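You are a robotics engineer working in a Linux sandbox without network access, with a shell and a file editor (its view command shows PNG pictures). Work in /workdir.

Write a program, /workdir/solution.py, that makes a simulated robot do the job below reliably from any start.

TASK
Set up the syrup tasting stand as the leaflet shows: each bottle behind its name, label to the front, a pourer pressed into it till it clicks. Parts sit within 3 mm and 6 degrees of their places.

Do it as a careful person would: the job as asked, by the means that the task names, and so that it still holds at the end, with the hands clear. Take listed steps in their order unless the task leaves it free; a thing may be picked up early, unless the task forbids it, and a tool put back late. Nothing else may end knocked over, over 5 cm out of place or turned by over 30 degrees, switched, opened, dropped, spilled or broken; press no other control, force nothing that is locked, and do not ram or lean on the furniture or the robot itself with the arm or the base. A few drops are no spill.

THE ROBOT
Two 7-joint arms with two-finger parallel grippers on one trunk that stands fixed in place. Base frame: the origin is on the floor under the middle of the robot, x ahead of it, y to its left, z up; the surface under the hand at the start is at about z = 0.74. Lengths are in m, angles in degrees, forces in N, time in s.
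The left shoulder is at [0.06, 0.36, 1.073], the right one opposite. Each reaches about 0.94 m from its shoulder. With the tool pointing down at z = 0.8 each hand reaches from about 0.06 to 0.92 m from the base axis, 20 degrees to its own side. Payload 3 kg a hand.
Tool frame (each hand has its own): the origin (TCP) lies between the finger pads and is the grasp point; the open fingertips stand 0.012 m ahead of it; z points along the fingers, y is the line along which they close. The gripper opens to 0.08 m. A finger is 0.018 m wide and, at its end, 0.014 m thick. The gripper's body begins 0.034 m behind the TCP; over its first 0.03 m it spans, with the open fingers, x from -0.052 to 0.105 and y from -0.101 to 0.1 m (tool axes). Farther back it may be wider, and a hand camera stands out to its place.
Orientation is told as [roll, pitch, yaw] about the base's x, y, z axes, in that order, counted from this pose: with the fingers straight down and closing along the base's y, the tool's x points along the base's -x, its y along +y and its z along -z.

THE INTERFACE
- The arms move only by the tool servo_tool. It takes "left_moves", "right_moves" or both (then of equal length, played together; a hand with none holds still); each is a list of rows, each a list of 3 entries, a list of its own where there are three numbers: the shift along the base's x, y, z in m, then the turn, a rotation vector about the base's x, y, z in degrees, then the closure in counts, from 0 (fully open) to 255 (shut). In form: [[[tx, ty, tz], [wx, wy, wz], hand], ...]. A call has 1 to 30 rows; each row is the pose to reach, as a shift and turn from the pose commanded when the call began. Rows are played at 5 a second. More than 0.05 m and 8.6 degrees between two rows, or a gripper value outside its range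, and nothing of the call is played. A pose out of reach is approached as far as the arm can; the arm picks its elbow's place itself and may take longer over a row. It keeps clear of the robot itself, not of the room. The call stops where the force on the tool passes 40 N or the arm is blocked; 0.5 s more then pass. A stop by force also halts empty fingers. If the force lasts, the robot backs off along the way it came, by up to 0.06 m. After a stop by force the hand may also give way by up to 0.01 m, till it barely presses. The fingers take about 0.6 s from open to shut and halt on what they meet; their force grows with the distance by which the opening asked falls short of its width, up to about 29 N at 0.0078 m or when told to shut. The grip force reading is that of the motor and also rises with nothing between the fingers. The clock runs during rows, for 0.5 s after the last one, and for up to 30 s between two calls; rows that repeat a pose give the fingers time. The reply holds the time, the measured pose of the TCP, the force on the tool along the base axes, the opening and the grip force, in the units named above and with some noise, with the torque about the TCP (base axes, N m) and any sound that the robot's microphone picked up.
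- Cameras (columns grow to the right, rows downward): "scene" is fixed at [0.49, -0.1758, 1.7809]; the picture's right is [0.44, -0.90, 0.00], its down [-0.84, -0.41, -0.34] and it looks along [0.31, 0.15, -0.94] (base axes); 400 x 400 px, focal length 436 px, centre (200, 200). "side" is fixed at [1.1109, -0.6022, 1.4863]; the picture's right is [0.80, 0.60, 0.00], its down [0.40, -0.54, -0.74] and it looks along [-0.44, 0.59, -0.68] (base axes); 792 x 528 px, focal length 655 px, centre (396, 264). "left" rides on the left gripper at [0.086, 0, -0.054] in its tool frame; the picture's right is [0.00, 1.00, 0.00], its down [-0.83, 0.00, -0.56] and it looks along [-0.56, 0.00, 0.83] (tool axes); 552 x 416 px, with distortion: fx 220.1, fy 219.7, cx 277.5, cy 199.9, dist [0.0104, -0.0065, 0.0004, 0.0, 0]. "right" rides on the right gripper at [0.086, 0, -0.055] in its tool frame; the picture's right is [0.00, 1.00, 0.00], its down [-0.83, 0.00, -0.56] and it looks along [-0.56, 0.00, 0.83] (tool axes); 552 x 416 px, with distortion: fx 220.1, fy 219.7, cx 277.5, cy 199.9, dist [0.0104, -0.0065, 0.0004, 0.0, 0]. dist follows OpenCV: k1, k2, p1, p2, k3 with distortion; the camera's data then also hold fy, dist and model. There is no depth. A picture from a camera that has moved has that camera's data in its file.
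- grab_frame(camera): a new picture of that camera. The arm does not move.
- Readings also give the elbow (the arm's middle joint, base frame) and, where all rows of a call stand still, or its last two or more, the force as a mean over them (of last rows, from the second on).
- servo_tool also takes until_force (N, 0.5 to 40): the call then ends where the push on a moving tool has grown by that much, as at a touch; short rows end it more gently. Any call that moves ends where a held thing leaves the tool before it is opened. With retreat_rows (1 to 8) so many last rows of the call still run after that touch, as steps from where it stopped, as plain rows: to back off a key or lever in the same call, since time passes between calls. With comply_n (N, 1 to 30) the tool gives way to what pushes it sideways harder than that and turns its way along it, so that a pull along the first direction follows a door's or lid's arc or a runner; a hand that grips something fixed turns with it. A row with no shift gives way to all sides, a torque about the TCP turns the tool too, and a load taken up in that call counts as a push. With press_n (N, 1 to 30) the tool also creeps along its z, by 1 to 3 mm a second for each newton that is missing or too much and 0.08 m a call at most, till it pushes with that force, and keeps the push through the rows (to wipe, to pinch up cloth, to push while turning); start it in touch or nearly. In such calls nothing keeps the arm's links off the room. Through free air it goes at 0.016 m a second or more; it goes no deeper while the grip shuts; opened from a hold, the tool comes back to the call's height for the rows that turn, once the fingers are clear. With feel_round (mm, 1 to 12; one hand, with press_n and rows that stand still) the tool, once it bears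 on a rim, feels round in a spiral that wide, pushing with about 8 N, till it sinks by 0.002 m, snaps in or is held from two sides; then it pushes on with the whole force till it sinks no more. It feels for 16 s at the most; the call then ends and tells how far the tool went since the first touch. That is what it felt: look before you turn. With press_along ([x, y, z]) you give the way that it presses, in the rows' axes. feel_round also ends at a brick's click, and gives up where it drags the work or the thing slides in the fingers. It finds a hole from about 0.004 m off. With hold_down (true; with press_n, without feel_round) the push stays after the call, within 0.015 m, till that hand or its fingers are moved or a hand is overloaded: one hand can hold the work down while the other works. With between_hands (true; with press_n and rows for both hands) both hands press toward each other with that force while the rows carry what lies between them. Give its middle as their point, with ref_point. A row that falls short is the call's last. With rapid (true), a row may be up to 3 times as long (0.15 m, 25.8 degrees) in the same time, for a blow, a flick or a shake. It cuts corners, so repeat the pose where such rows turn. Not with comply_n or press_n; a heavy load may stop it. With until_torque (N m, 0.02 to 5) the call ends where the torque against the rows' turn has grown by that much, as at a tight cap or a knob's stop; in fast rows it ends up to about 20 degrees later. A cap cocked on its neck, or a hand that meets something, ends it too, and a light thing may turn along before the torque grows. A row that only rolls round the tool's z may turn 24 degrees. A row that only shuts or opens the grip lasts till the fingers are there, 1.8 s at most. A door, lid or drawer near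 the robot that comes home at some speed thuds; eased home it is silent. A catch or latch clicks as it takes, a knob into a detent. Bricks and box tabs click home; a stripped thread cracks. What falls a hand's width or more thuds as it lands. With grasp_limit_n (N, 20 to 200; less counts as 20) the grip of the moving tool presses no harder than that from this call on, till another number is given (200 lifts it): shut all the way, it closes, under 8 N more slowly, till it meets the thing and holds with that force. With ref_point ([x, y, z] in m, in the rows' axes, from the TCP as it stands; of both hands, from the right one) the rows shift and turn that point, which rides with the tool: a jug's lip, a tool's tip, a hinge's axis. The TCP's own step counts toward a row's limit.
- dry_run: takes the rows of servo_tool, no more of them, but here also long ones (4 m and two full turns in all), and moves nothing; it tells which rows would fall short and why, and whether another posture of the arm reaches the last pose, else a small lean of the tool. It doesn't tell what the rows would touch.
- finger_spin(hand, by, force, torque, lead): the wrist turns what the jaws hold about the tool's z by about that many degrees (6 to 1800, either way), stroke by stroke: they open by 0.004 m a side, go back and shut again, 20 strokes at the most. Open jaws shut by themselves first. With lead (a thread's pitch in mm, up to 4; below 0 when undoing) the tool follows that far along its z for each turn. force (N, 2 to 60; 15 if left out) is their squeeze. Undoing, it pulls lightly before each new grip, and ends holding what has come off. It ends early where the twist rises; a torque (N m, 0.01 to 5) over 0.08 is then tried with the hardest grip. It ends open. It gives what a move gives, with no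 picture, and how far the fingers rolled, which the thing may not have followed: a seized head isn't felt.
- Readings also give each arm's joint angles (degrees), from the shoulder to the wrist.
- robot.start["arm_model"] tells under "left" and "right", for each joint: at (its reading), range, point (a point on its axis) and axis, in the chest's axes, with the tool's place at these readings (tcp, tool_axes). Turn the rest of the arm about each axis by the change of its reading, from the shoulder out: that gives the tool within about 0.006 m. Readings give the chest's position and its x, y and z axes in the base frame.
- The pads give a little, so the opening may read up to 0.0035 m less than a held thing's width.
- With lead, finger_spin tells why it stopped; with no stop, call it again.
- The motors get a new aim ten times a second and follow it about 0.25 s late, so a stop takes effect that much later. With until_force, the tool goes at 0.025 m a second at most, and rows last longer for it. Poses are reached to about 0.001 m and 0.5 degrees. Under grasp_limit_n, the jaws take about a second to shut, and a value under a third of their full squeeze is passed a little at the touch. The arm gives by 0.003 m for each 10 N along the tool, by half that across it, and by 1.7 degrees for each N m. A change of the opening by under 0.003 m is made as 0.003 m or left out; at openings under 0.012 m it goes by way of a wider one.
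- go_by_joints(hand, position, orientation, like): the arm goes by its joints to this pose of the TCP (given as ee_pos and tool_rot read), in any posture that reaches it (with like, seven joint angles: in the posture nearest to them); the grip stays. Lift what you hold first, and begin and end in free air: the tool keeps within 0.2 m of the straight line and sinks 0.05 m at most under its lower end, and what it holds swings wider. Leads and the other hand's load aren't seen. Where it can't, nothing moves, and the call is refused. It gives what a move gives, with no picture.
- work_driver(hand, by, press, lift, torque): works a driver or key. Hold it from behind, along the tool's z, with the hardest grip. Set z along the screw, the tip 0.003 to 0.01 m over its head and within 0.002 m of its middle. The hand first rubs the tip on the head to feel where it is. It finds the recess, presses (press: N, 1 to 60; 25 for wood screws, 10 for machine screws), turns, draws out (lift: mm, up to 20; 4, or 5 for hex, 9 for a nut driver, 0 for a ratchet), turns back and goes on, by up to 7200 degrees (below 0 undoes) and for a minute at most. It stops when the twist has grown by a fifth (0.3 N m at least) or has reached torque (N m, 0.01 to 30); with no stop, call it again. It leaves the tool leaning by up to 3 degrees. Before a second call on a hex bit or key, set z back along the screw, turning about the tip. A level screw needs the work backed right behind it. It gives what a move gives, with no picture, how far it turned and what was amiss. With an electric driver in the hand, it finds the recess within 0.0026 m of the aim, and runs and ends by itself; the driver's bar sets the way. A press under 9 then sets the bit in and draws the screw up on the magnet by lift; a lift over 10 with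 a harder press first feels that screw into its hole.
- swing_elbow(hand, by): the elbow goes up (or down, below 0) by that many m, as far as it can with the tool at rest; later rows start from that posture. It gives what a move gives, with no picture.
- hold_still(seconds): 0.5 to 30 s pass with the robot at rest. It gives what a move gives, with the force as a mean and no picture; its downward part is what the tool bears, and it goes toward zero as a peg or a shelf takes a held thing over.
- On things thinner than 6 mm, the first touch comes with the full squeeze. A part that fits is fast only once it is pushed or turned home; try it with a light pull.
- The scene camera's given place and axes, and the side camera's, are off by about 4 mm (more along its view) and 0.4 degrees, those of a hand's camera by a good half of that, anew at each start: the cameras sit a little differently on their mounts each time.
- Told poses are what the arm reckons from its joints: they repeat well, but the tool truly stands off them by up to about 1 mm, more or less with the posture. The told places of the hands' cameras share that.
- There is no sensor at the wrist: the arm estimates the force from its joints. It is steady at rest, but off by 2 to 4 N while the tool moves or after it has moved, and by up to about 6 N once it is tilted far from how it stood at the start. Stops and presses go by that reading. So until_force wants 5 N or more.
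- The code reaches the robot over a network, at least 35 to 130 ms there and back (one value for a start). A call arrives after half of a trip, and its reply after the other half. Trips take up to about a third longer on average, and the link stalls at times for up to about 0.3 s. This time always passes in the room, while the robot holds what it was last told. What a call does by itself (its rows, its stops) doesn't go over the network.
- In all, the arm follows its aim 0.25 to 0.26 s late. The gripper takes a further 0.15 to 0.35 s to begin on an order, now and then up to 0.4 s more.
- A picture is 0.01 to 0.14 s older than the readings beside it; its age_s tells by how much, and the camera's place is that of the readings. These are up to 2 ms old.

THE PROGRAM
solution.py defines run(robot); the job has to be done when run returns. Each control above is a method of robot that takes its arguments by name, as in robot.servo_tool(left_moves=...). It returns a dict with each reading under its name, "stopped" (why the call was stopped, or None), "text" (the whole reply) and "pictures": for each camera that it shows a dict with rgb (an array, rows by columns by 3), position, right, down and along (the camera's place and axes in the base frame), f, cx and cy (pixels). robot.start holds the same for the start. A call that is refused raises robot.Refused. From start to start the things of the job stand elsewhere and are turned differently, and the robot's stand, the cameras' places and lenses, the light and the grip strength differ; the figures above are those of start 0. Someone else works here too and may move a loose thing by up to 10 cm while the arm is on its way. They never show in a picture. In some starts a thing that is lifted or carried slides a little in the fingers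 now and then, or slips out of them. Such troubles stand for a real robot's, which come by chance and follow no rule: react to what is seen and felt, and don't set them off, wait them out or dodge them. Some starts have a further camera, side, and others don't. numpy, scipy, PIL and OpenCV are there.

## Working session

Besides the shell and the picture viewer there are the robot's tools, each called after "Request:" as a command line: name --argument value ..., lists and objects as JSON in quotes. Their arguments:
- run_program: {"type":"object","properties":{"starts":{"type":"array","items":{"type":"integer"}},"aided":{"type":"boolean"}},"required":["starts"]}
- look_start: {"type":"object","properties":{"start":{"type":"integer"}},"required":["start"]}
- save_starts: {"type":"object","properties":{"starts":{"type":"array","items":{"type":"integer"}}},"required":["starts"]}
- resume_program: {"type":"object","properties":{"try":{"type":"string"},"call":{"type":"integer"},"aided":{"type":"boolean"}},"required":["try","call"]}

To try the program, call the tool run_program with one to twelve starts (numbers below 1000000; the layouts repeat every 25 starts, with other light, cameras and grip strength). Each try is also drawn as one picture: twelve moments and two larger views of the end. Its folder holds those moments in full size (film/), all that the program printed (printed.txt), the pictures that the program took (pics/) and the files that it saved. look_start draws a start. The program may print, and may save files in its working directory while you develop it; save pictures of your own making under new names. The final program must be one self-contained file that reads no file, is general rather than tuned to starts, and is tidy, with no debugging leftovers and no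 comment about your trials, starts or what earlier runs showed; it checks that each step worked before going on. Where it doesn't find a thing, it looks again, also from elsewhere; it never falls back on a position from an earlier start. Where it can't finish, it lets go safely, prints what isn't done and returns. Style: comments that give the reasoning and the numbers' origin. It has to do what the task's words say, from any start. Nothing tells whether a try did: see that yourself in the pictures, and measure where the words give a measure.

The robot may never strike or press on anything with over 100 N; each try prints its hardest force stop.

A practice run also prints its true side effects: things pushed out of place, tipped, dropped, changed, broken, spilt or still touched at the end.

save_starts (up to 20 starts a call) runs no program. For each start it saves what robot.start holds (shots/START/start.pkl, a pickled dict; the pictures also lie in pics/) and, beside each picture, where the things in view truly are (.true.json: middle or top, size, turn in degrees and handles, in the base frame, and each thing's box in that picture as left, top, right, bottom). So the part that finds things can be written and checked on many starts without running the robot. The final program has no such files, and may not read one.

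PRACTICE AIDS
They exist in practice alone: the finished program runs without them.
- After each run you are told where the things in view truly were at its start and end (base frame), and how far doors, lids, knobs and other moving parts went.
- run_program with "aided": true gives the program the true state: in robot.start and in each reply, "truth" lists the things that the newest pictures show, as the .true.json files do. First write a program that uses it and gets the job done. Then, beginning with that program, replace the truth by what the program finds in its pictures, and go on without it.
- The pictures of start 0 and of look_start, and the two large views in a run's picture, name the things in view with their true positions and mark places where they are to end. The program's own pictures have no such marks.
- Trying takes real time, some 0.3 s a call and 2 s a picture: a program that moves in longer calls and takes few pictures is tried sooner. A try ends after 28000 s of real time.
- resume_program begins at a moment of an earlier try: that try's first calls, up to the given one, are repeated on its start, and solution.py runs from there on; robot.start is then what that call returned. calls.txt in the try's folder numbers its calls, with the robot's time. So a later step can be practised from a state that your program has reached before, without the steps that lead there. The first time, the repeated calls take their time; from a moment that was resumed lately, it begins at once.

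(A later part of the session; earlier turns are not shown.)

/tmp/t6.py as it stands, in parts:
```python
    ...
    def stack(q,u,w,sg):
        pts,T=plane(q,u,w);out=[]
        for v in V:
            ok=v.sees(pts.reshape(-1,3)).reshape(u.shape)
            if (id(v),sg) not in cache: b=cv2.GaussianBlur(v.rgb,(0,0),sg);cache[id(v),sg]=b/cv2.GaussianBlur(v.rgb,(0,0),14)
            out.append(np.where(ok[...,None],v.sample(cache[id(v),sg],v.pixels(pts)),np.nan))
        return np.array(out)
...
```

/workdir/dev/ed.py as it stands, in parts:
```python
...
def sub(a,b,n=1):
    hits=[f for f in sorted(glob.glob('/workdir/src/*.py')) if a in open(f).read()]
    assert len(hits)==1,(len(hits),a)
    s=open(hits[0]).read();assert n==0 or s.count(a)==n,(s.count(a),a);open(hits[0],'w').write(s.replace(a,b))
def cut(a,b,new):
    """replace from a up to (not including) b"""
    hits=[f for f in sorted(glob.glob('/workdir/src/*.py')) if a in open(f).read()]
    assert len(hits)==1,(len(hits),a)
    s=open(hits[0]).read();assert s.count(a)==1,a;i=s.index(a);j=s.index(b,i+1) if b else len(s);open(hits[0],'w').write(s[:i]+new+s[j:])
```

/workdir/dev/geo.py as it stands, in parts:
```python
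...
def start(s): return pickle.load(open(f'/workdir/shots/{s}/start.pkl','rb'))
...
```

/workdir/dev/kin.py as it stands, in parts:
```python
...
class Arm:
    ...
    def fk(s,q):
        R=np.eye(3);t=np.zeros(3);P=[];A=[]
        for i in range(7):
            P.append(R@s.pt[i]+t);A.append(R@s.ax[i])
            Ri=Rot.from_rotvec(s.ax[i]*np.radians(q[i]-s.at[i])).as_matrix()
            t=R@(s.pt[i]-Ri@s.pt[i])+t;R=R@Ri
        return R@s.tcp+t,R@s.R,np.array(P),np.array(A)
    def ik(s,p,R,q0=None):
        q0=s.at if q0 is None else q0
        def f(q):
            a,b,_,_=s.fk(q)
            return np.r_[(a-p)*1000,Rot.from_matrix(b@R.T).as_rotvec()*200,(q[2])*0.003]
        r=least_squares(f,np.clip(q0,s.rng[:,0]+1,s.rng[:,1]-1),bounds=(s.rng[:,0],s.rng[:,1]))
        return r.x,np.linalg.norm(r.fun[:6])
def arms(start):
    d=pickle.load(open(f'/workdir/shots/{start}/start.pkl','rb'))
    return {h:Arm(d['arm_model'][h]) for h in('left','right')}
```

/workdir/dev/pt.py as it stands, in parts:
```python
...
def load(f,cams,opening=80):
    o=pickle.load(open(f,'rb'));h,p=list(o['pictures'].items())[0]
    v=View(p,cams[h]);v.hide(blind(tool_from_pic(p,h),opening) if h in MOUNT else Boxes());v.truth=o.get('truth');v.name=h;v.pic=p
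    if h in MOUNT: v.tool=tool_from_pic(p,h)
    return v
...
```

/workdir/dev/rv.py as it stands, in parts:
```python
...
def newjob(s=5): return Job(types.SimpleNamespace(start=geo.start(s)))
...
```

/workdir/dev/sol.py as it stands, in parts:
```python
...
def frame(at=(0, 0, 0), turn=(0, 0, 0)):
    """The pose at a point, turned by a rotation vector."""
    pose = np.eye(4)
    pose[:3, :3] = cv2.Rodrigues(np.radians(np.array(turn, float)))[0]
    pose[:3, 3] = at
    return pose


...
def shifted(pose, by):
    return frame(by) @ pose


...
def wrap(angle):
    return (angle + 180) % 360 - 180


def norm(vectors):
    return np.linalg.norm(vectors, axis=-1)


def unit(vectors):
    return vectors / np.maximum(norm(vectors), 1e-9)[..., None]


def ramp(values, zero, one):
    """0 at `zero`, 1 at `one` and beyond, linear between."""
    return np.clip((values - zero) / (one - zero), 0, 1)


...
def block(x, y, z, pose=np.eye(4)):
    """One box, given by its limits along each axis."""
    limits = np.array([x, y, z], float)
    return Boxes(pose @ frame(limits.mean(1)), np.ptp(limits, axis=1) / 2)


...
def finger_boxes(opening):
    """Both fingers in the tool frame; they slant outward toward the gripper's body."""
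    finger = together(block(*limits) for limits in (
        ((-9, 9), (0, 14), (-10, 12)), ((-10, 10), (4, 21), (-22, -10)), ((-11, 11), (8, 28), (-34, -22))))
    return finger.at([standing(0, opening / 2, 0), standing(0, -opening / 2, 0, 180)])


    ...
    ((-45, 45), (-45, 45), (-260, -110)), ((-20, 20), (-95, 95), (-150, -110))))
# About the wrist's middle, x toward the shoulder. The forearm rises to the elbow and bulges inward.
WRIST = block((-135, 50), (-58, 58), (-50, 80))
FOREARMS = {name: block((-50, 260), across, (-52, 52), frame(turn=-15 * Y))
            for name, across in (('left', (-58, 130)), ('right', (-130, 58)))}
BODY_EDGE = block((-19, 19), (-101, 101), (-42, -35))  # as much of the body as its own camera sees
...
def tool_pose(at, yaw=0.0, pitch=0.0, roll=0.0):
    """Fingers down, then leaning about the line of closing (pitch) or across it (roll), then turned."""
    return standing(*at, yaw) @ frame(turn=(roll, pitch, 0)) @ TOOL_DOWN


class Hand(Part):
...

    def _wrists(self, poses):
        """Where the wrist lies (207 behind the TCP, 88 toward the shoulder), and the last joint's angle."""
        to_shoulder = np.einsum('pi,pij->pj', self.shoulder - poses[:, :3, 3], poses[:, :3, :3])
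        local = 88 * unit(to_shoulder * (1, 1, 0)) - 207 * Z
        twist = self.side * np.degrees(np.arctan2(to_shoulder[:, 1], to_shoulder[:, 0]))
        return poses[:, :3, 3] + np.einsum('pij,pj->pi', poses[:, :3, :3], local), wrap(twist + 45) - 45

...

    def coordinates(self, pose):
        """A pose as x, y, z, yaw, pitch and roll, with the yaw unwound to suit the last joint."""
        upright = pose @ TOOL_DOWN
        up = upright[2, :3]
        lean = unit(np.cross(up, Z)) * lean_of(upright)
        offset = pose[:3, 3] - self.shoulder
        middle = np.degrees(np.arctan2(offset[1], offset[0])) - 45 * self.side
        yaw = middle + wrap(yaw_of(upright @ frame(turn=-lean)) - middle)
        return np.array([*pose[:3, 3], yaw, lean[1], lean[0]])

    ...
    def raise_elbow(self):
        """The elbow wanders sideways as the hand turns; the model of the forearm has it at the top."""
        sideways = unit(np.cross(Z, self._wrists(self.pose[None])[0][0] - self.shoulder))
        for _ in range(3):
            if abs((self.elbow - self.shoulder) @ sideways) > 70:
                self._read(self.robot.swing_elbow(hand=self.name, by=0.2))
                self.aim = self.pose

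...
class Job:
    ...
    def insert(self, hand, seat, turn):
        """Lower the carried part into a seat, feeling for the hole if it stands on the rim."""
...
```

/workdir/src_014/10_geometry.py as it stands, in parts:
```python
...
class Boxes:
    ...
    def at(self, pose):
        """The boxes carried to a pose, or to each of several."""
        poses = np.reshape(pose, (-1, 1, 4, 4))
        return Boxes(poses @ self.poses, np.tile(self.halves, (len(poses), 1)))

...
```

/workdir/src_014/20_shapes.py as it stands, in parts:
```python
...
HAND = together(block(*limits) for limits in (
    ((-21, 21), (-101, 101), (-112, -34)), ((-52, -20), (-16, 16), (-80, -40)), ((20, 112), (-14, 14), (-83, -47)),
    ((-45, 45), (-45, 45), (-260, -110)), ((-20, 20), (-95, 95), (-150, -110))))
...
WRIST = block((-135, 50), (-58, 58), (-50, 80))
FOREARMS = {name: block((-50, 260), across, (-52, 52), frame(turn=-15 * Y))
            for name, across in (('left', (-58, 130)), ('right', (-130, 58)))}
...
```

```bash
cd /workdir && cat dev/tail.py dev/plansim.py dev/all.sh dev/rv.py dev/lg.py dev/kin.py dev/build.py; ls dev runs | head -100
```

```text
# ======== development logging (not part of the final program)
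import pickle as _pk, time as _time, traceback as _tb, functools as _ft
np.set_printoptions(precision=1, suppress=True, linewidth=220)
_LOG = open('log.txt', 'w'); _S = dict(n=0, depth=0, clock=0, truth={}, calls=0, job=None)
def L(*a): print(f"[{_S['calls']:4d} {_S['clock']:6.1f}]", '  ' * _S['depth'], *a, file=_LOG, flush=True)
def _p(pose): return f'({pose[0,3]:.1f},{pose[1,3]:.1f},{pose[2,3]:.1f} y{yaw_of(pose):.1f} l{lean_of(pose):.1f})'
def _t(pose): return _p(pose @ TOOL_DOWN)
def _name(a):
    if isinstance(a, Part): return a.name
    if isinstance(a, Seat): return a.name
    if isinstance(a, Grasp): return f'G{_t(a.hold)}w{a.width}'
    if isinstance(a, Move): return f'{a.hand.name} {a.part.name} {_name(a.grasp)} turn {a.turn} cost {a.cost:.1f}'
    if isinstance(a, np.ndarray) and a.shape == (4, 4): return _t(a) if a[2, 2] < 0 else _p(a)
    if isinstance(a, (bool, int, float, str, np.floating, np.bool_)) or a is None: return str(a)
    return '.'
def _wrap(cls, name):
    if not hasattr(cls, name): return
    f = getattr(cls, name)
    def g(self, *a, **k):
        L(name, *map(_name, a)); _S['depth'] += 1; t = _time.process_time()
        try:
            r = f(self, *a, **k)
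            if r is not None and _name(r) != '.' or _time.process_time() - t > 3: L('=', _name(r), f'{_time.process_time()-t:.1f}s')
            return r
        except Setback as e:
            L('!', e); raise
        finally: _S['depth'] -= 1
    setattr(cls, name, g)
for _n in [n for n in vars(Job) if not n.startswith('_') and n not in ('calibrate', 'travel', 'work')]: _wrap(Job, _n)
for _n in ('find', 'read_label'): _wrap(Scene, _n)
for _n in ('base_way', 'set_aside'): _wrap(Planner, _n)
_KEY = {'base': 'stand base', 'drip grid': 'drip grid', 'pourer': 'syrup pourer', 'post': 'sign post', 'sign': 'tasting sign'}
def _true(part):
    key = _KEY.get(part.name, part.name.split()[0] + ' taster' if 'bottle' in part.name else part.name)
    T = [t for t in _S['truth'] if key in t['name']]
    if not T: return ''
    c = part.shape.boxes.corners().reshape(-1, 3); mid = apply(part.pose, [0, 0, (c[:, 2].max() + c[:, 2].min()) / 2])
    t = min(T, key=lambda t: norm(1000 * np.array(t['centre']) - mid))
    return f"{mid - 1000 * np.array(t['centre'])} {wrap(yaw_of(part.pose) - t['yaw']):.1f} t{t.get('tilt', 0)}"
def _draw(v, parts):
    im = cv2.resize(np.clip(v.rgb[..., ::-1] * 200, 0, 255).astype(np.uint8), None, fx=2, fy=2, interpolation=cv2.INTER_CUBIC)
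    parts = [p for p in parts if p.known]
    for p in parts:
        pts, g, off, cl = v.edges(p, together(o.boxes.grown(1) for o in parts if o is not p), 2)
        for uv, o, c in zip(v.pixels(pts), off, cl):
            col = (0, 255, 0) if abs(o) < 1 and c > .3 else (0, 0, 255) if c > .3 else (255, 128, 0)
            cv2.circle(im, tuple(int(round(x * 16)) for x in (uv + .5) * 2 - .5), 12, col, -1, cv2.LINE_AA, 4)
    return np.ascontiguousarray(im[::-1, ::-1])
def _state():
    job = _S['job']; P = job.scene.parts; H = P + [h.jaws for h in job.hands]
    seats = [s for st in job.planner.steps for s in st]
    return dict(parts=[(p.name, p.local, H.index(p.holder) if p.holder else None, p.lost, seats.index(p.seat) if p.seat in seats else None) for p in P],
                hands=[(h.local, h.jaws.local, h.opening, P.index(h.load) if h.load else None, h.camera.correction, h.camera.information) for h in job.hands],
                unread=[P.index(b) for b in job.scene.unread], edge=job.scene.front_edge)
_fit = fit
def fit(views, parts, loose, *a, **k):
    before = {p: p.pose for p in loose}
    r = _fit(views, parts, loose, *a, **k)
    if parts[0].name != 'pads':
        def one(p):
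            d = inverse(before[p]) @ p.pose; n, s = np.array([r[q] for q in r if q.within(p)] or [(0, 0)]).T
            q = _S['job'].hands[0].load or _S['job'].hands[1].load if p.name == 'jaws' else p
            return f'{p.name} d{d[:3,3]}{rotation_vector(d)} n{n.sum():.0f} s{n @ s / max(1, n.sum()):.2f} E{_true(q)}' if n.sum() else ''
        L(f'fit {len(views)}v #{getattr(views[-1], "n", "")}:', *[f"\n{' ' * 22}{s}" if len(loose) > 1 else s for s in map(one, loose) if s])
    return r
_look = Hand.look
def _look2(self):
    v = _look(self); v.n = _S['n'] = _S['n'] + 1
    pic = _S['last']['pictures'][self.name]
    _pk.dump(dict(pictures={self.name: pic}, truth=_S['truth'], state=_state()), open(f'v{v.n:03d}.pkl', 'wb'))
    L(f'look #{v.n} {self.name} {_t(self.pose)} open {self.opening:.1f}')
    return v
Hand.look = _look2
class _Robot:
    def __init__(self, r): self._r = r; self.start = r.start
    def __getattr__(self, n):
        f = getattr(self._r, n)
        def g(**k):
            r = f(**k); _S['calls'] += 1; _S['last'] = r; _S['clock'] = r.get('clock', _S['clock'])
            if n == 'grab_frame': _S['truth'] = r.get('truth') or []
            elif n not in ('dry_run', 'hold_still'):
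                h = k.get('hand') or ('left' if 'left_moves' in k else 'right'); rows = k.get(h + '_moves', [])
                L(f"> {n[:5]} {h[0]} {len(rows)}r", {a: b for a, b in k.items() if 'moves' not in a and a != 'hand'} or '', 1000 * np.array(r[h + '_ee_pos']), np.array(r[h + '_tool_rot']),
                  'F', np.array(r[h + '_force']), f"w{1000 * r[h + '_grip_width']:.1f}", 'q', np.round(r[h + '_joint angles']).astype(int), r['stopped'] or '',
                  *[l for l in r['text'].splitlines() if l.startswith('heard')])
                if 'press_n' in k or n == 'swing_elbow' and not _S.get('swung'): _S['swung'] = _S.get('swung') or n == 'swing_elbow'; L('TEXT', ' | '.join(l for l in r['text'].splitlines() if not l.startswith(('left_', 'right_', 'chest', 'clock'))))
            return r
        return g
_init = Job.__init__
def _init2(self, robot): _init(self, robot); _S['job'] = self
Job.__init__ = _init2
_run = run
def run(robot):
    try: _run(_Robot(robot))
    except Exception: L(_tb.format_exc()); print(_tb.format_exc()[-600:])
    L('end'); _pk.dump(_state(), open('end.pkl', 'wb'))
import sys;sys.path.insert(0,'/workdir/dev')
from pt import *
import geo,types
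LEAF={0:(930,274,-86),2:(945,253,-104),4:(996,406,-90),8:(915,280,-98),11:(1011,253,-102),13:(975,298,-74),1:(933,370,-84),3:(975,292,-92),6:(939,427,-100),9:(930,334,-84),12:(978,361,-80),16:(963,274,-84)}
def make(s):
    robot=types.SimpleNamespace(start=geo.start(s));job=Job(robot);S=job.scene;T=geo.truth(s)
    def of(n): return [t for t in T if n in t['name']]
    def pose(t): return standing(t['centre'][0]*1000,t['centre'][1]*1000,740,t['yaw'])
    S.base.put(pose(of('base')[0]));S.grid.put(pose(of('grid')[0]))
    for b in S.bottles:b.put(pose(of(b.name.split()[0])[0]))
    P=of('syrup');c=np.mean([t['centre'] for t in P],0);S.pourer_block.put(pose(dict(centre=c,yaw=P[0]['yaw']))@frame((0,5,0)))
    P=of('sign post');S.post_block.put(pose(dict(centre=np.mean([t['centre'] for t in P],0),yaw=P[0]['yaw'])))
    S.rest.put(pose(of('tasting sign')[0]))
    if s in LEAF: S.leaflet.put(standing(*LEAF[s][:2],740,LEAF[s][2]))
    else: S.leaflet.put(S.rest.pose@frame((-50,85,0)))
    S.unread=set();S.front_edge=531.
    for h in job.hands:h.aim=h.local=h.park
    return job
def sim(s,job=None):
    job=job or make(s);S=job.scene;P=job.planner;log=[];t0=time.time()
    def goto(hand,goal):
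        carried=hand.load.boxes.at(inverse(hand.pose)) if hand.load else Boxes()
        for m in(20.,8.):
            way=P.route(hand,hand.pose,goal,carried,S.obstacles(hand)+TABLE_TOP,m)
            if way:break
        hand.aim=hand.local=goal
        return '!!!' if not way else ('' if m==20 else '~')
    def fill(move):
        h,p,g,seat=move.hand,move.part,move.grasp,move.seat
        for o in job.hands:
            if o is not h:o.aim=o.local=o.park
        low,high=P.pick_poses(p,g);a=goto(h,high);h.load=p;p.put(high@inverse(g.hold),h.jaws)
        a+=goto(h,shifted(seat.pose(move.turn),(seat.depth+HOVER)*Z)@g.hold)
        h.load=None;p.put(seat.pose(move.turn),seat.holder,seat if seat.holder else None);h.aim=h.local=shifted(p.pose@g.hold,P.rise(p,g)*Z)
        log.append(('' if seat.holder else 'PARK-')+f'{p.name[:3]}{h.name[0].upper()}{move.cost:.1f}'+('n' if g.width==20.8 else 'c' if g.width==20.5 else '')+a)
    def slide():
        t=time.time();r=P.base_way()
        if not r: return False
        way,blockers=r;t=time.time()-t
        for b in blockers:
            m=P.set_aside(b,S.base.shape.boxes.at(way))
            if not m: log.append('NOPARK');return False
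            fill(m)
        legs=P.handles(way);old=S.base.pose;S.base.put(legs[-1][2][-1])
        log.append(f'BASE({old[0,3]:.0f},{old[1,3]:.0f},{yaw_of(old):.0f})>({S.base.pose[0,3]:.0f},{S.base.pose[1,3]:.0f},{yaw_of(S.base.pose):.0f})'+''.join(f'[{h.name[0]}{g.width:.0f}:{g.cost:.1f}]' for h,g,l in legs)+f'{t:.0f}s');return True
    due=True
    for _ in range(30):
        if not (seats:=P.open_seats()):break
        move=P.next_move(seats)
        if due and not(move and move.part is S.grid):
            due=False
            if slide():due=S.grid.seat is None;continue
        if not move or move.cost>AWKWARD: move=next((m for seat in seats if seat.parts[0] in S.loose() and (m:=P.set_aside(seat.parts[0],seat=seat))),move)
        if move: fill(move)
        elif not slide(): log.append('FAIL '+seats[0].name);break
    print(s,f'{time.time()-t0:.0f}s',' '.join(log),flush=True);return job
if __name__=='__main__':
    for s in map(int,sys.argv[1:]): sim(s)
cd /workdir; export OMP_NUM_THREADS=1 OPENBLAS_NUM_THREADS=1
(python3 dev/plansim.py 0 2 4 6 8 10 12 14 16 18 20 22 24 > /tmp/p0.txt 2>&1 & sleep 2; python3 dev/plansim.py 1 3 5 7 9 11 13 15 17 19 21 23 > /tmp/p1.txt 2>&1; wait); sort -n /tmp/p0.txt /tmp/p1.txt | sed -E 's/ ?(lem|ros|min|gra|car)L0\.[0-9]//g; s/ (pou|pos)[RL]0\.[0-9]//g'
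"""restore a logged view: job, view = restore('011_start5', 28)"""
import sys;sys.path.insert(0,'/workdir/dev')
from pt import *
import geo,types
def newjob(s=5): return Job(types.SimpleNamespace(start=geo.start(s)))
def setstate(job,st):
    pool=list(job.scene.parts);P=[]
    for n,*_ in st['parts']:
        p=[q for q in pool if q.name==n][0];pool.remove(p);P.append(p)
    H=P+[h.jaws for h in job.hands];seats=[s for x in job.planner.steps for s in x]
    for p,(n,l,h,lost,seat) in zip(P,st['parts']): p.nominal=l if h is not None and (seat is not None or h>=len(P)) or p.nominal is None else p.nominal;p.local,p.holder,p.lost,p.seat=l,None if h is None else H[h],lost,None if seat is None else seats[seat]
    for h,(l,j,o,ld,c,i) in zip(job.hands,st['hands']): h.aim=h.local=l;h.jaws.local=j;h.opening=o;h.load=None if ld is None else P[ld];h.camera.correction=c;h.camera.information=i
    job.scene.unread={P[k] for k in st['unread']};job.scene.front_edge=st['edge']
_W={}
def white(run,name):
    if (run,name) not in _W:
        o=pickle.load(open(f'/workdir/runs/{run}/v{1 if name=="left" else 6:03d}.pkl','rb'));c=Camera(1,1);View(o['pictures'][name],c);_W[run,name]=c.white
    return _W[run,name]
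def restore(run,n,job=None):
    o=pickle.load(open(f'/workdir/runs/{run}/v{n:03d}.pkl','rb'));job=job or newjob();setstate(job,o['state'])
    name,pic=list(o['pictures'].items())[0];hand=[h for h in job.hands if h.name==name][0];hand.camera.white=o['white'] if 'white' in o else white(run,name)
    v=View(pic,hand.camera);v.hide((finger_boxes(hand.opening)+BODY_EDGE).grown(1.5).at(hand.pose));v.truth=o['truth'];v.pic=pic;v.hand=hand
    return job,v
if __name__=='__main__':
    out,cols,scale=sys.argv[1],int(sys.argv[2]),float(sys.argv[3]);ims=[]
    for a in sys.argv[4:]:
        if not a.isdigit(): run=a;continue
        job,v=restore(run,int(a));ims.append(draw(v,job.scene.parts,2))
    sheet(ims,out,cols,scale/2)
"""lg.py LOG from to [mode]  mode: s = drop plain travel rows and far parts"""
import sys,re
f,a,b=sys.argv[1],int(sys.argv[2]),int(sys.argv[3]);pat=sys.argv[4] if len(sys.argv)>4 else None
n=0
for l in open(f if f.endswith('txt') else f'/workdir/runs/{f}/log.txt'):
    m=re.match(r'\[ *(\d+) ',l)
    if m:n=int(m[1])
    if a<=n<=b and (not pat or re.search(pat,l)):
        l=re.sub(r'^\[ *(\d+) +[\d.]+\] *',r'\1 ',l.rstrip());l=re.sub(r' +',' ',l);l=l.replace('[ ','[').replace(' ]',']').replace('-0. ','0 ').replace('0. ','0 ').replace("{'until_force': ",'{').replace('> servo','>')
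        if not (pat and 'q' in pat.split('|')): l=re.sub(r' q \[[^\]]*\]','',l)
        print(l[:260])
import numpy as np,pickle
from scipy.spatial.transform import Rotation as Rot
from scipy.optimize import least_squares
class Arm:
    def __init__(s,m,chest=(0,0,1.073)):
        s.at=np.array(m['at']);s.rng=np.array(m['range']);s.pt=np.array(m['point'])+chest;s.ax=np.array(m['axis'])
        s.ax/=np.linalg.norm(s.ax,axis=1)[:,None]
        s.tcp=np.array(m['tcp'])+chest;s.R=Rot.from_matrix(np.array(m['tool_axes']).T).as_matrix()
    def fk(s,q):
        R=np.eye(3);t=np.zeros(3);P=[];A=[]
        for i in range(7):
            P.append(R@s.pt[i]+t);A.append(R@s.ax[i])
            Ri=Rot.from_rotvec(s.ax[i]*np.radians(q[i]-s.at[i])).as_matrix()
            t=R@(s.pt[i]-Ri@s.pt[i])+t;R=R@Ri
        return R@s.tcp+t,R@s.R,np.array(P),np.array(A)
    def ik(s,p,R,q0=None):
        q0=s.at if q0 is None else q0
        def f(q):
            a,b,_,_=s.fk(q)
            return np.r_[(a-p)*1000,Rot.from_matrix(b@R.T).as_rotvec()*200,(q[2])*0.003]
        r=least_squares(f,np.clip(q0,s.rng[:,0]+1,s.rng[:,1]-1),bounds=(s.rng[:,0],s.rng[:,1]))
        return r.x,np.linalg.norm(r.fun[:6])
def arms(start):
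    d=pickle.load(open(f'/workdir/shots/{start}/start.pkl','rb'))
    return {h:Arm(d['arm_model'][h]) for h in('left','right')}
import glob,sys
def source(): return ''.join(open(f).read() for f in sorted(glob.glob('/workdir/src/*.py')))
def build(extra=''):
    open('/workdir/dev/sol.py','w').write(source())
if __name__=='__main__':
    build()
    open('/workdir/solution.py','w').write(source().rstrip()+'\n'+''.join('\n\n'+open(f).read() for f in sys.argv[1:]))
dev:
all.sh
build.py
colstat.py
crop.py
ed.py
geo.py
ih.py
kin.py
lg.py
lib0.py
plansim.py
pt.py
rv.py
sh.py
sheet.py
sol.py
survey_solution.py
tab.py
tail.py
top.py
ws.py

runs:
002_start1
004_start0
005_start1
006_start0
007_start5
008_start5
009_start0
009_start1
009_start11
009_start12
009_start13
009_start16
009_start2
009_start3
009_start4
009_start6
009_start8
009_start9
010_start10
010_start5
011_start10
011_start5
012_start0
012_start10
012_start5
012_start7
013_start0
013_start10
013_start3
013_start4
013_start5
013_start7
014_start25
014_start26
014_start27
014_start29
014_start30
014_start31
014_start33
014_start34
014_start36
014_start37
014_start43
014_start44
```

```bash
cd /workdir && cat dev/ed.py dev/pt.py dev/geo.py | head -80; cat /tmp/t.py | head -60; python3 - <<'E'
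import pickle
d=pickle.load(open('/workdir/shots/0/start.pkl','rb'))
for k,v in d['arm_model']['left'].items(): print(k,v)
E
```

```text
import glob
def sub(a,b,n=1):
    hits=[f for f in sorted(glob.glob('/workdir/src/*.py')) if a in open(f).read()]
    assert len(hits)==1,(len(hits),a)
    s=open(hits[0]).read();assert n==0 or s.count(a)==n,(s.count(a),a);open(hits[0],'w').write(s.replace(a,b))
def cut(a,b,new):
    """replace from a up to (not including) b"""
    hits=[f for f in sorted(glob.glob('/workdir/src/*.py')) if a in open(f).read()]
    assert len(hits)==1,(len(hits),a)
    s=open(hits[0]).read();assert s.count(a)==1,a;i=s.index(a);j=s.index(b,i+1) if b else len(s);open(hits[0],'w').write(s[:i]+new+s[j:])
import sys;sys.path.insert(0,'/workdir/dev')
import build;build.build()
import sol
from sol import *
import pickle,time,glob
from sheet import sheet
np.set_printoptions(precision=2,suppress=True,linewidth=200)
MOUNT={'left':(85.5,0,-54.3),'right':(85.6,0,-55.5)}
def tool_from_pic(p,h):
    Ct=np.array([[0,1,0],[-0.8268,0,-0.5625],[-0.5625,0,0.8268]]).T
    R=np.array([p['right'],p['down'],p['along']]).T@Ct.T
    T=np.eye(4);T[:3,:3]=R;T[:3,3]=1000*p['position']-R@MOUNT[h];return T
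def blind(tool,opening):
    return (finger_boxes(opening)+BODY_EDGE).grown(1.5).at(tool)
def load(f,cams,opening=80):
    o=pickle.load(open(f,'rb'));h,p=list(o['pictures'].items())[0]
    v=View(p,cams[h]);v.hide(blind(tool_from_pic(p,h),opening) if h in MOUNT else Boxes());v.truth=o.get('truth');v.name=h;v.pic=p
    if h in MOUNT: v.tool=tool_from_pic(p,h)
    return v
def newcams(): return {'left':Camera(2.5,.25),'right':Camera(2.5,.25),'scene':Camera(5,.4),'side':Camera(5,.4)}
def shape_of(n):
    if 'bottle' in n: return bottle_shape(n.split()[0])
    return {'tasting stand base':base_shape,'sign post':post_shape,'drip grid':grid_shape,'tasting sign':sign_shape,'syrup pourer':pourer_shape,
     'pourer block':lambda:wooden_block(140,90,20),'sign rest':lambda:wooden_block(120,44,20),'post block':lambda:wooden_block(130,50,24)}[n]()
def true_parts(views):
    T={}
    for v in views:
        for t in v.truth: T[t['name'],tuple(np.round(t['centre'],2))]=t
    P=[]
    for t in T.values():
        c=np.array(t['centre'])*1000;z=t['foot_top_z'][0]*1000
        p=Part(t['name'],shape_of(t['name']),standing(c[0],c[1],z,t['yaw']))
        if 'syrup' in t['name']: p.local=p.local@frame((0,.5,0))
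        p.true=p.local.copy();P.append(p)
    return P
def draw(v,parts,scale=2,reach=2,only=None,flip=True):
    im=cv2.resize(np.clip(v.rgb[...,::-1]*200,0,255).astype(np.uint8),None,fx=scale,fy=scale,interpolation=cv2.INTER_CUBIC)
    parts=[p for p in parts if p.known]
    for p in only or parts:
        pts,g,off,cl=v.edges(p,together(o.boxes.grown(1) for o in parts if o is not p),reach)
        if not len(pts): continue
        for uv,o,c in zip(v.pixels(pts),off,cl):
            col=(0,255,0) if abs(o)<1 and c>.3 else (0,0,255) if c>.3 else (255,128,0)
            cv2.circle(im,tuple(int(round(x*16)) for x in (uv+.5)*scale-.5),14,col,-1,cv2.LINE_AA,4)
    return np.ascontiguousarray(im[::-1,::-1]) if flip else im
def survey(s,cams,names='l0 l1 l2 l3 l4 r0 r1 r2 r3 r4'):
    return [load(f'/workdir/runs/009_start{s}/{n}.pkl',cams) for n in names.split()]
STARTS=(0,1,2,3,4,6,8,9,11,12,13,16)
def calibrated(s):
    f=f'/tmp/cal{s}.pkl'
    cams=newcams();V=survey(s,cams);P=true_parts(V);hc=[cams['left'],cams['right']]
    try:
        c,L=pickle.load(open(f,'rb'))
        for a,b in zip(hc,c):a.correction=b
        for p,l in zip(P,L):p.local=l
    except FileNotFoundError:
        fit(V,P,{p:ON_TABLE for p in P},hc,noise=4)
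        pickle.dump(([c.correction for c in hc],[p.local for p in P]),open(f,'wb'))
    return cams,V,P
import numpy as np,cv2,pickle,json,glob
from scipy.spatial.transform import Rotation as Rot
def Rz(d): return Rot.from_euler('z',d,degrees=True).as_matrix()
def proj(c,P):
    Q=(P-c['position'])@np.array([c['right'],c['down'],c['along']]).T
    x=Q[...,0]/Q[...,2];y=Q[...,1]/Q[...,2]
    if 'dist' in c:
        k1,k2,p1,p2,k3=c['dist'];r2=x*x+y*y;k=1+k1*r2+k2*r2*r2
        x,y=x*k+2*p1*x*y+p2*(r2+2*x*x),y*k+p1*(r2+2*y*y)+2*p2*x*y
    return np.stack([c['cx']+c['f']*x,c['cy']+c.get('fy',c['f'])*y],-1)
def rect(c,o,ex,ey,w,h,res):
import sys;sys.path.insert(0,'/workdir/dev')
from rv import *
OLD=['base','drip grid']+[f+' bottle' for f in FLAVOURS]
cases=[('014_start31',(30,31,32),'caramel'),('014_start33',(31,32,33),'mint'),('014_start37',(13,14,15),'drip'),('014_start43',(42,43,44),'rose'),('014_start44',(28,29,30),'mint')]
fs=sorted(glob.glob('runs/013_start0/v*.pkl'));cases.append(('013_start0',[int(f[-7:-4]) for f in fs[-3:]],'rose'))
ims=[]
for run,ns,name in cases:
    job=newjob();V=[restore(run,n,job)[1] for n in ns];S=job.scene
    p=[p for p in S.parts if p.name.startswith(name)][0];t=time.time()
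    ok=S.find(p,Floorplan(V));r=fit(V,S.parts,{p:(1e-3,)*6})
    T=[t for v in V for t in v.truth if name in t['name']][0]
    print(run,ok,r.get(p),f'{time.time()-t:.1f}s',p.boxes.limits().mean(0),apply(p.pose,p.shape.boxes.limits().mean(0))-1000*np.array(T['centre']),lean_of(p.pose),T.get('tilt'),p.pose[2,:3])
    ims+=[draw(v,S.parts,2,only=[p]) for v in V]
sheet(ims,'v/a.png',3,0.4)
at [18.72, 7.8, 5.05, 116.41, -0.83, 55.79, 24.12]
range [[-164.0, 164.0], [-99.0, 99.0], [-164.0, 164.0], [6.0, 174.0], [-164.0, 164.0], [-33.0, 179.0], [-209.0, 119.0]]
point [[0.06, 0.36, 0.0], [0.06, 0.36, 0.0], [0.1006, 0.3462, 0.3131], [0.1754, 0.3132, 0.3019], [0.5079, 0.1651, 0.1544], [0.5079, 0.1651, 0.1544], [0.5883, 0.1291, 0.0475]]
axis [[0.0, 0.0, -1.0], [0.321, 0.9471, 0.0], [-0.1286, 0.0436, -0.9907], [0.4023, 0.9154, -0.0119], [-0.7546, 0.339, 0.5618], [0.4098, 0.9122, 0.0], [-0.0005, 0.0002, 1.0]]
slides [False, False, False, False, False, False, False]
tcp [0.5883, 0.129, -0.0525]
tool_axes [[-1.0, 0.0012, -0.0005], [0.0012, 1.0, -0.0002], [0.0005, -0.0002, -1.0]]
```

```bash
cd /workdir && for s in 31 33 37 43 44; do echo == $s; grep -n -B6 -A1 'left the tool' runs/014_start$s/log.txt | cut -c1-210 | sed -E 's/ +/ /g' | tail -9; done
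```

```text
== 31
519-[ 142 287.8] fit 1v #29: caramel bottle d[-1.9 0.1 0. ][-0. -0. 0.2] n132 s0.56 E[0. 1. 0.] -3.1 t0
520-[ 143 289.5] > servo l 3r [741.6 267. 872.4] [ 0.3 -9.9 -134.4] F [-0.4 -0.2 0.2] w52.0 q [ -2 41 11 88 1 58 -129] 
521-[ 144 290.3] > servo l 1r [741.6 266.9 872.4] [ 0.2 -9.9 -134.4] F [-0.3 -0.2 0.2] w52.0 q [ -2 41 11 88 1 58 -129] 
522-[ 145 293.8] > servo l 15r {'until_force': 7.0} [742.2 267.6 809. ] [ 0.2 -9.9 -134.4] F [ 0.9 -1. -1.3] w52.0 q [ -2 48 10 87 0 52 -129] 
523-[ 146 295.5] > servo l 1r [742.2 267.6 809. ] [ 0.3 -9.9 -134.4] F [ 0.4 -1.7 -1.7] w39.1 q [ -2 48 10 87 0 52 -129] 
524-[ 146 295.5] = (742.0,267.0,872.0 y-134.1 l10.0) 0.6s
525:[ 147 297.6] > servo l 10r [741.9 266.9 869.6] [ 0.3 -9.8 -134.4] F [-0.3 1.3 -1.4] w19.3 q [ -3 42 11 88 0 57 -129] stopped in row 9 (left hand): the held thing left the tool; the c
526-[ 148 299.1] ! the caramel bottle slipped out of the fingers
== 33
599-[ 162 314.9] fit 1v #30: mint bottle d[-1.5 -0.1 0. ][-0. 0. -0.1] n131 s0.76 E[2.2 0. 0. ] -0.3 t0
600-[ 163 316.8] > servo l 3r [737.9 247.3 872.2] [ 0.1 -10. -139.5] F [ 0.5 0.1 -0.9] w52.2 q [ -3 42 14 87 -2 59 -131] 
601-[ 164 317.6] > servo l 1r [737.8 247.2 872.2] [ 0.1 -10. -139.5] F [ 0.4 0.2 -0.9] w52.2 q [ -3 42 14 87 -2 59 -131] 
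602-[ 165 321.2] > servo l 15r {'until_force': 7.0} [737.9 247.5 809.3] [ 0.1 -10. -139.5] F [ 1.4 -0.2 1.5] w52.2 q [ -3 48 13 86 -3 53 -131] 
603-[ 166 323.0] > servo l 1r [738.1 247.3 809.6] [ -0.2 -9.8 -139.4] F [1.6 0.3 1.5] w38.5 q [ -2 48 13 86 -3 54 -130] 
604-[ 166 323.0] = (738.2,247.0,872.0 y-139.3 l10.0) 0.5s
605:[ 167 325.6] > servo l 10r [738.1 246.9 872.4] [ -0.2 -9.7 -139.4] F [ 0.4 0.4 -0.6] w28.3 q [ -3 42 14 87 -3 59 -130] stopped in row 10 (left hand): the held thing left the tool; the 
606-[ 168 327.2] ! the mint bottle slipped out of the fingers
== 37
134-[ 28 63.7] > servo r 1r [ 844.3 -138. 790.4] [ 0.1 -20.2 64.6] F [ 0.9 -0.9 -0.8] w41.9 q [ 3 68 18 58 0 43 -56] 
135-[ 29 65.9] > servo r 8r {'until_force': 7.0} [ 844.5 -137.7 762.6] [ 0.1 -20.2 64.6] F [ 1.7 -0.2 0.2] w41.9 q [ 3 72 18 55 0 42 -57] 
136-[ 30 67.3] > servo r 1r [ 844.5 -137.8 762.7] [ 0.1 -20.2 64.6] F [ 1.7 -0.3 0.3] w29.3 q [ 3 72 18 55 0 42 -57] 
137-[ 30 67.3] = (844.2,-137.8,790.0 y64.7 l20.0) 1.6s
138-[ 31 69.1] > servo r 6r [ 844.4 -138.4 790.4] [ 0.2 -20.1 64.6] F [ 1.9 0.2 -2.7] w29.3 q [ 3 68 18 58 0 43 -56] 
139-[ 31 69.1] insert right a free spot 0
140:[ 32 71.8] > servo r 7r [ 844.8 -138.5 928.3] [ 0.2 -20.2 64.5] F [ 1. -0.7 -1.1] w0.0 q [ 1 55 19 62 1 52 -54] stopped in row 5 (right hand): the held thing left the tool; the command
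141-[ 33 73.4] ! the drip grid slipped out of the fingers
== 43
736-[ 175 372.2] > servo l 15r {'until_force': 7.0} [774.2 398.7 808.6] [ 0. 0.3 32.4] F [0.9 0.3 0.9] w52.0 q [ 1 49 -5 84 6 47 26] 
737-[ 176 373.8] > servo l 1r [774.1 398.8 808.7] [ 0. 0.3 32.7] F [0.7 0.2 0.4] w38.7 q [ 1 49 -5 84 6 47 26] 
738-[ 176 373.8] = (773.7,399.0,872.0 y32.4 l0.0) 0.5s
739-[ 177 376.4] > servo l 10r [774.3 399.1 871.4] [ 0. 0.3 32.7] F [ 2.4 1. -1.2] w38.7 q [ 2 43 -6 85 5 52 27] 
740-[ 177 376.4] insert left the rose bottle in its pocket 0
741-[ 178 378.5] > servo l 7r [ 777.6 392. 1034.1] [ 0. 0.4 41. ] F [ 1.9 0.3 -2. ] w38.7 q [ 3 33 -8 76 5 71 36] 
742:[ 179 380.0] > servo l 11r [ 736.8 262.8 1029.3] [ 0.4 0.4 20.1] F [2.1 0.6 0.1] w0.0 q [10 26 -2 88 1 66 28] stopped in row 5 (left hand): the held thing left the tool; the commanded pose is no
743-[ 180 381.6] ! the rose bottle slipped out of the fingers
== 44
503-[ 123 233.7] > servo l 1r [706. 376.3 809.3] [ 0.2 -9.8 -23.2] F [-0.1 -0.6 0.1] w38.5 q [ 4 36 -6 111 17 24 -38] 
504-[ 123 233.7] = (706.1,375.9,872.0 y-23.2 l10.0) 0.5s
505-[ 124 236.3] > servo l 10r [706. 376. 872.2] [ 0.2 -9.8 -23.2] F [ 0.6 0.2 -3.9] w38.5 q [ 6 29 -8 113 15 30 -36] 
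506-[ 124 236.3] insert left the mint bottle in its pocket 0
507-[ 125 238.7] > servo l 9r [ 694.8 349. 1004.4] [ 0.2 -9.6 -74.5] F [ 0.7 1. -4.5] w38.5 q [ -3 17 2 106 11 54 -82] 
508-[ 126 241.3] > servo l 10r [ 664.6 62. 1001.3] [ 0.1 -9.9 -91.6] F [ 0. 1.6 -4.3] w38.5 q [ 16 24 10 98 6 55 -70] 
509:[ 127 242.6] > servo l 6r [640.1 23.2 890.6] [ -0.1 -9.5 -88.8] F [ 0.2 -0.9 -2.1] w0.0 q [ 20 32 10 103 5 41 -64] stopped in row 4 (left hand): the held thing left the tool; the commanded p
510-[ 128 244.2] ! the mint bottle slipped out of the fingers
```

```bash
cd /workdir && cat > /tmp/e.py <<'E'
import sys;sys.path.insert(0,'/workdir/dev')
from ed import *
cut("    def _wrists(self, poses):","    def coordinates(self, pose):",'''    def _arm(self, poses):
        """Where the wrist lies and how the forearm points, with the elbow at its top.

        From the robot's arm model: the wrist is 207 behind the TCP and 88 to the side that the forearm
        comes from; the links are 327 and 393 long, and the forearm's axis is 12 steeper than its link."""
        axes = poses[:, :3, 2]
        flanges = poses[:, :3, 3] - 207 * axes
        forearms = (flanges - self.shoulder) * (1, 1, 0)
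        for _ in range(3):
            wrists = flanges - 88 * square_to(axes, forearms)
            reach, length = unit(wrists - self.shoulder), norm(wrists - self.shoulder)[:, None]
            bend = np.arccos(np.clip((length ** 2 + 393 ** 2 - 327 ** 2) / (2 * 393 * length), -1, 1)) + np.radians(12)
            forearms = reach * np.cos(bend) - square_to(reach, Z) * np.sin(bend)
        return wrists, forearms

    def strain(self, poses):
        """0 for an easy pose, toward 1 near the arm's limits, infinite beyond them."""
        poses = np.reshape(poses, (-1, 4, 4))
        wrists, forearms = self._arm(poses)
        x, y, z = np.einsum('pi,pij->jp', forearms, poses[:, :3, :3])
        twist = wrap(self.side * np.degrees(np.arctan2(-y, -x)) + 45)
        swivel = (square_to(forearms, poses[:, :3, 2]) * square_to(forearms, -Z)).sum(1)
        strain = np.max([
            (norm(wrists - self.shoulder) - 685) / 25,  # stretched out, the arm is 719 long
            (np.abs(twist) - 130) / 17,  # the last joint turns 164 each way, less what the elbow's swing takes
            (25 - np.degrees(np.arccos(z))) / 15,  # with the tool in line with the forearm, the wrist flips
            (np.degrees(np.arccos(swivel.clip(-1, 1))) - 80) / 30], 0)  # the forearm's roll
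        return np.where(strain > 1, np.inf, np.maximum(strain, 0))

    def effort(self, poses):
        """The cost of working at each of the poses, with room to rise from them."""
        lean = np.degrees(np.arccos(np.clip(-poses[:, 2, 2], -1, 1)))
        strain = np.maximum(self.strain(poses), self.strain(shifted(poses, 50 * Z)))
        return np.where(lean < 70, 0.5 * (lean / 20) ** 1.5 + 0.75 * strain, np.inf)

    def body(self, poses, opening):
        """The boxes of fingers, hand, wrist and forearm at each of the poses."""
        poses = np.reshape(poses, (-1, 4, 4))
        wrists, forearms = self._arm(poses)

        def at_wrists(back, up):
            frames = poses.copy()
            frames[:, :3] = np.stack([back, np.cross(up, back), up, wrists], 2)
            return frames

        return ((finger_boxes(opening) + HAND).at(poses)
                + WRIST.at(at_wrists(square_to(poses[:, :3, 2], -forearms), -poses[:, :3, 2]))
                + FOREARMS[self.name].at(at_wrists(-forearms, square_to(forearms, Z))))

''')
sub("self._wrists(self.pose[None])[0][0]","self._arm(self.pose[None])[0][0]")
sub('''def ramp(values, zero, one):''','''def square_to(axes, vectors):
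    """The directions nearest to the vectors that are square to the (unit) axes."""
    return unit(vectors - axes * (axes * vectors).sum(-1, keepdims=True))


def ramp(values, zero, one):''')
sub('''# About the wrist's middle, x toward the shoulder. The forearm rises to the elbow and bulges inward.''','''# About the wrist's middle, with x toward the elbow. The forearm bulges inward.''')
sub('''FOREARMS = {name: block((-50, 260), across, (-52, 52), frame(turn=-15 * Y))
            for name, across in (('left', (-58, 130)), ('right', (-130, 58)))}''','''FOREARMS = {'left': block((-50, 260), (-58, 130), (-52, 52)), 'right': block((-50, 260), (-130, 58), (-52, 52))}''')
E
python3 /tmp/e.py && cat > /tmp/t2.py <<'E'
import sys;sys.path.insert(0,'/workdir/dev')
from rv import *
import kin
job=newjob(0);A=kin.arms(0);rng=np.random.default_rng(0)
for h in job.hands:
    a=A[h.name];R=[]
    for k in range(400):
        pose=tool_pose((rng.uniform(560,950),rng.uniform(-450,450),rng.uniform(760,900)),rng.uniform(-180,180),rng.uniform(-60,60))
        if not np.isfinite(h.strain(pose)[0]):continue
        w,f=h._arm(pose[None]);x,y,z=f[0]@pose[:3,:3]
        q0=a.at.copy();q0[6]=np.clip(wrap(h.side*np.degrees(np.arctan2(-y,-x))+45)-45,-200,110)*h.side
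        q,err=a.ik(pose[:3,3]/1000,pose[:3,:3],q0);P=a.fk(q)
        R.append([err,norm(P[2][4]*1000-w[0]),np.degrees(np.arccos(abs(P[3][4]@f[0]))),q[6]-q0[6],q[5]-np.degrees(np.arccos(z)),abs(q[4]),q[5],q[3],q[2]])
    R=np.array(R);print(h.name,len(R));print(np.percentile(R,[0,5,50,95,100],axis=0))
E
python3 /tmp/t2.py
```

```text
left 127
[[  0.     0.06   0.01  -6.19  -0.63   0.03  10.3   45.92  -0.  ]
 [  0.     0.08   0.02  -1.51  -0.08   1.5   18.29  52.77  -0.  ]
 [  0.     0.77   0.08  -0.01   0.01  25.67  48.68  85.18   0.  ]
 [  0.    10.48   1.36   1.03   0.21  76.64  85.8  126.19   0.  ]
 [  0.    49.18   5.54  30.23   0.5   93.23 119.28 134.06   0.  ]]
right 124
[[   0.      0.02    0.02 -202.15 -108.18    0.02  -33.     34.94  -98.06]
 [   0.      0.07    0.04 -146.5   -91.5     2.26  -33.     48.9   -84.16]
 [   0.      5.92    0.91  -27.84   -0.04   52.37   36.15   85.3     0.  ]
 [ 136.69  116.58   51.31  152.86   34.25  164.    110.95  122.36   55.46]
 [ 231.61  160.82   64.12  193.64   46.78  164.    143.5   134.72   87.47]]
```

```bash
cd /workdir && grep -n "_arm\|square_to" src/*.py | head -20; python3 - <<'E'
import pickle
d=pickle.load(open('/workdir/shots/0/start.pkl','rb'))
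for k in ('at','range','axis'): print(k,d['arm_model']['right'][k])
E
sed -i 's/,-200,110)\*h.side/,-200,110)/' /tmp/t2.py && python3 /tmp/t2.py
```

```text
src/10_geometry.py:78:def square_to(axes, vectors):
src/50_hand.py:52:    def _arm(self, poses):
src/50_hand.py:61:            wrists = flanges - 88 * square_to(axes, forearms)
src/50_hand.py:64:            forearms = reach * np.cos(bend) - square_to(reach, Z) * np.sin(bend)
src/50_hand.py:70:        wrists, forearms = self._arm(poses)
src/50_hand.py:73:        swivel = (square_to(forearms, poses[:, :3, 2]) * square_to(forearms, -Z)).sum(1)
src/50_hand.py:90:        wrists, forearms = self._arm(poses)
src/50_hand.py:98:                + WRIST.at(at_wrists(square_to(poses[:, :3, 2], -forearms), -poses[:, :3, 2]))
src/50_hand.py:99:                + FOREARMS[self.name].at(at_wrists(-forearms, square_to(forearms, Z))))
src/50_hand.py:162:        sideways = unit(np.cross(Z, self._arm(self.pose[None])[0][0] - self.shoulder))
at [-2.24, -2.83, 0.13, 124.1, 0.01, 58.75, -2.05]
range [[-164.0, 164.0], [-99.0, 99.0], [-164.0, 164.0], [6.0, 174.0], [-164.0, 164.0], [-33.0, 179.0], [-209.0, 119.0]]
axis [[0.0, 0.0, 1.0], [0.0391, 0.9992, 0.0], [-0.0494, 0.0019, 0.9988], [0.0369, 0.9993, -0.0001], [0.8542, -0.0316, -0.519], [0.037, 0.9993, 0.0], [-0.0002, 0.0001, -1.0]]
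left 127
[[  0.     0.06   0.01  -6.19  -0.63   0.03  10.3   45.92  -0.  ]
 [  0.     0.08   0.02  -1.51  -0.08   1.5   18.29  52.77  -0.  ]
 [  0.     0.77   0.08  -0.01   0.01  25.67  48.68  85.18   0.  ]
 [  0.    10.48   1.36   1.03   0.21  76.64  85.8  126.19   0.  ]
 [  0.    49.18   5.54  30.23   0.5   93.23 119.28 134.06   0.  ]]
right 124
[[  0.     0.02   0.01 -14.66  -0.09   0.02  10.4   43.45  -0.  ]
 [  0.     0.04   0.02  -1.29  -0.07   0.87  17.22  49.71  -0.  ]
 [  0.     0.67   0.08   0.02   0.02  23.19  44.85  86.72   0.  ]
 [  0.    10.     1.5    1.6    0.37  57.74  86.69 127.9    0.  ]
 [  0.    31.22   4.44  17.75   0.75  78.9  107.46 134.78   0.  ]]
```

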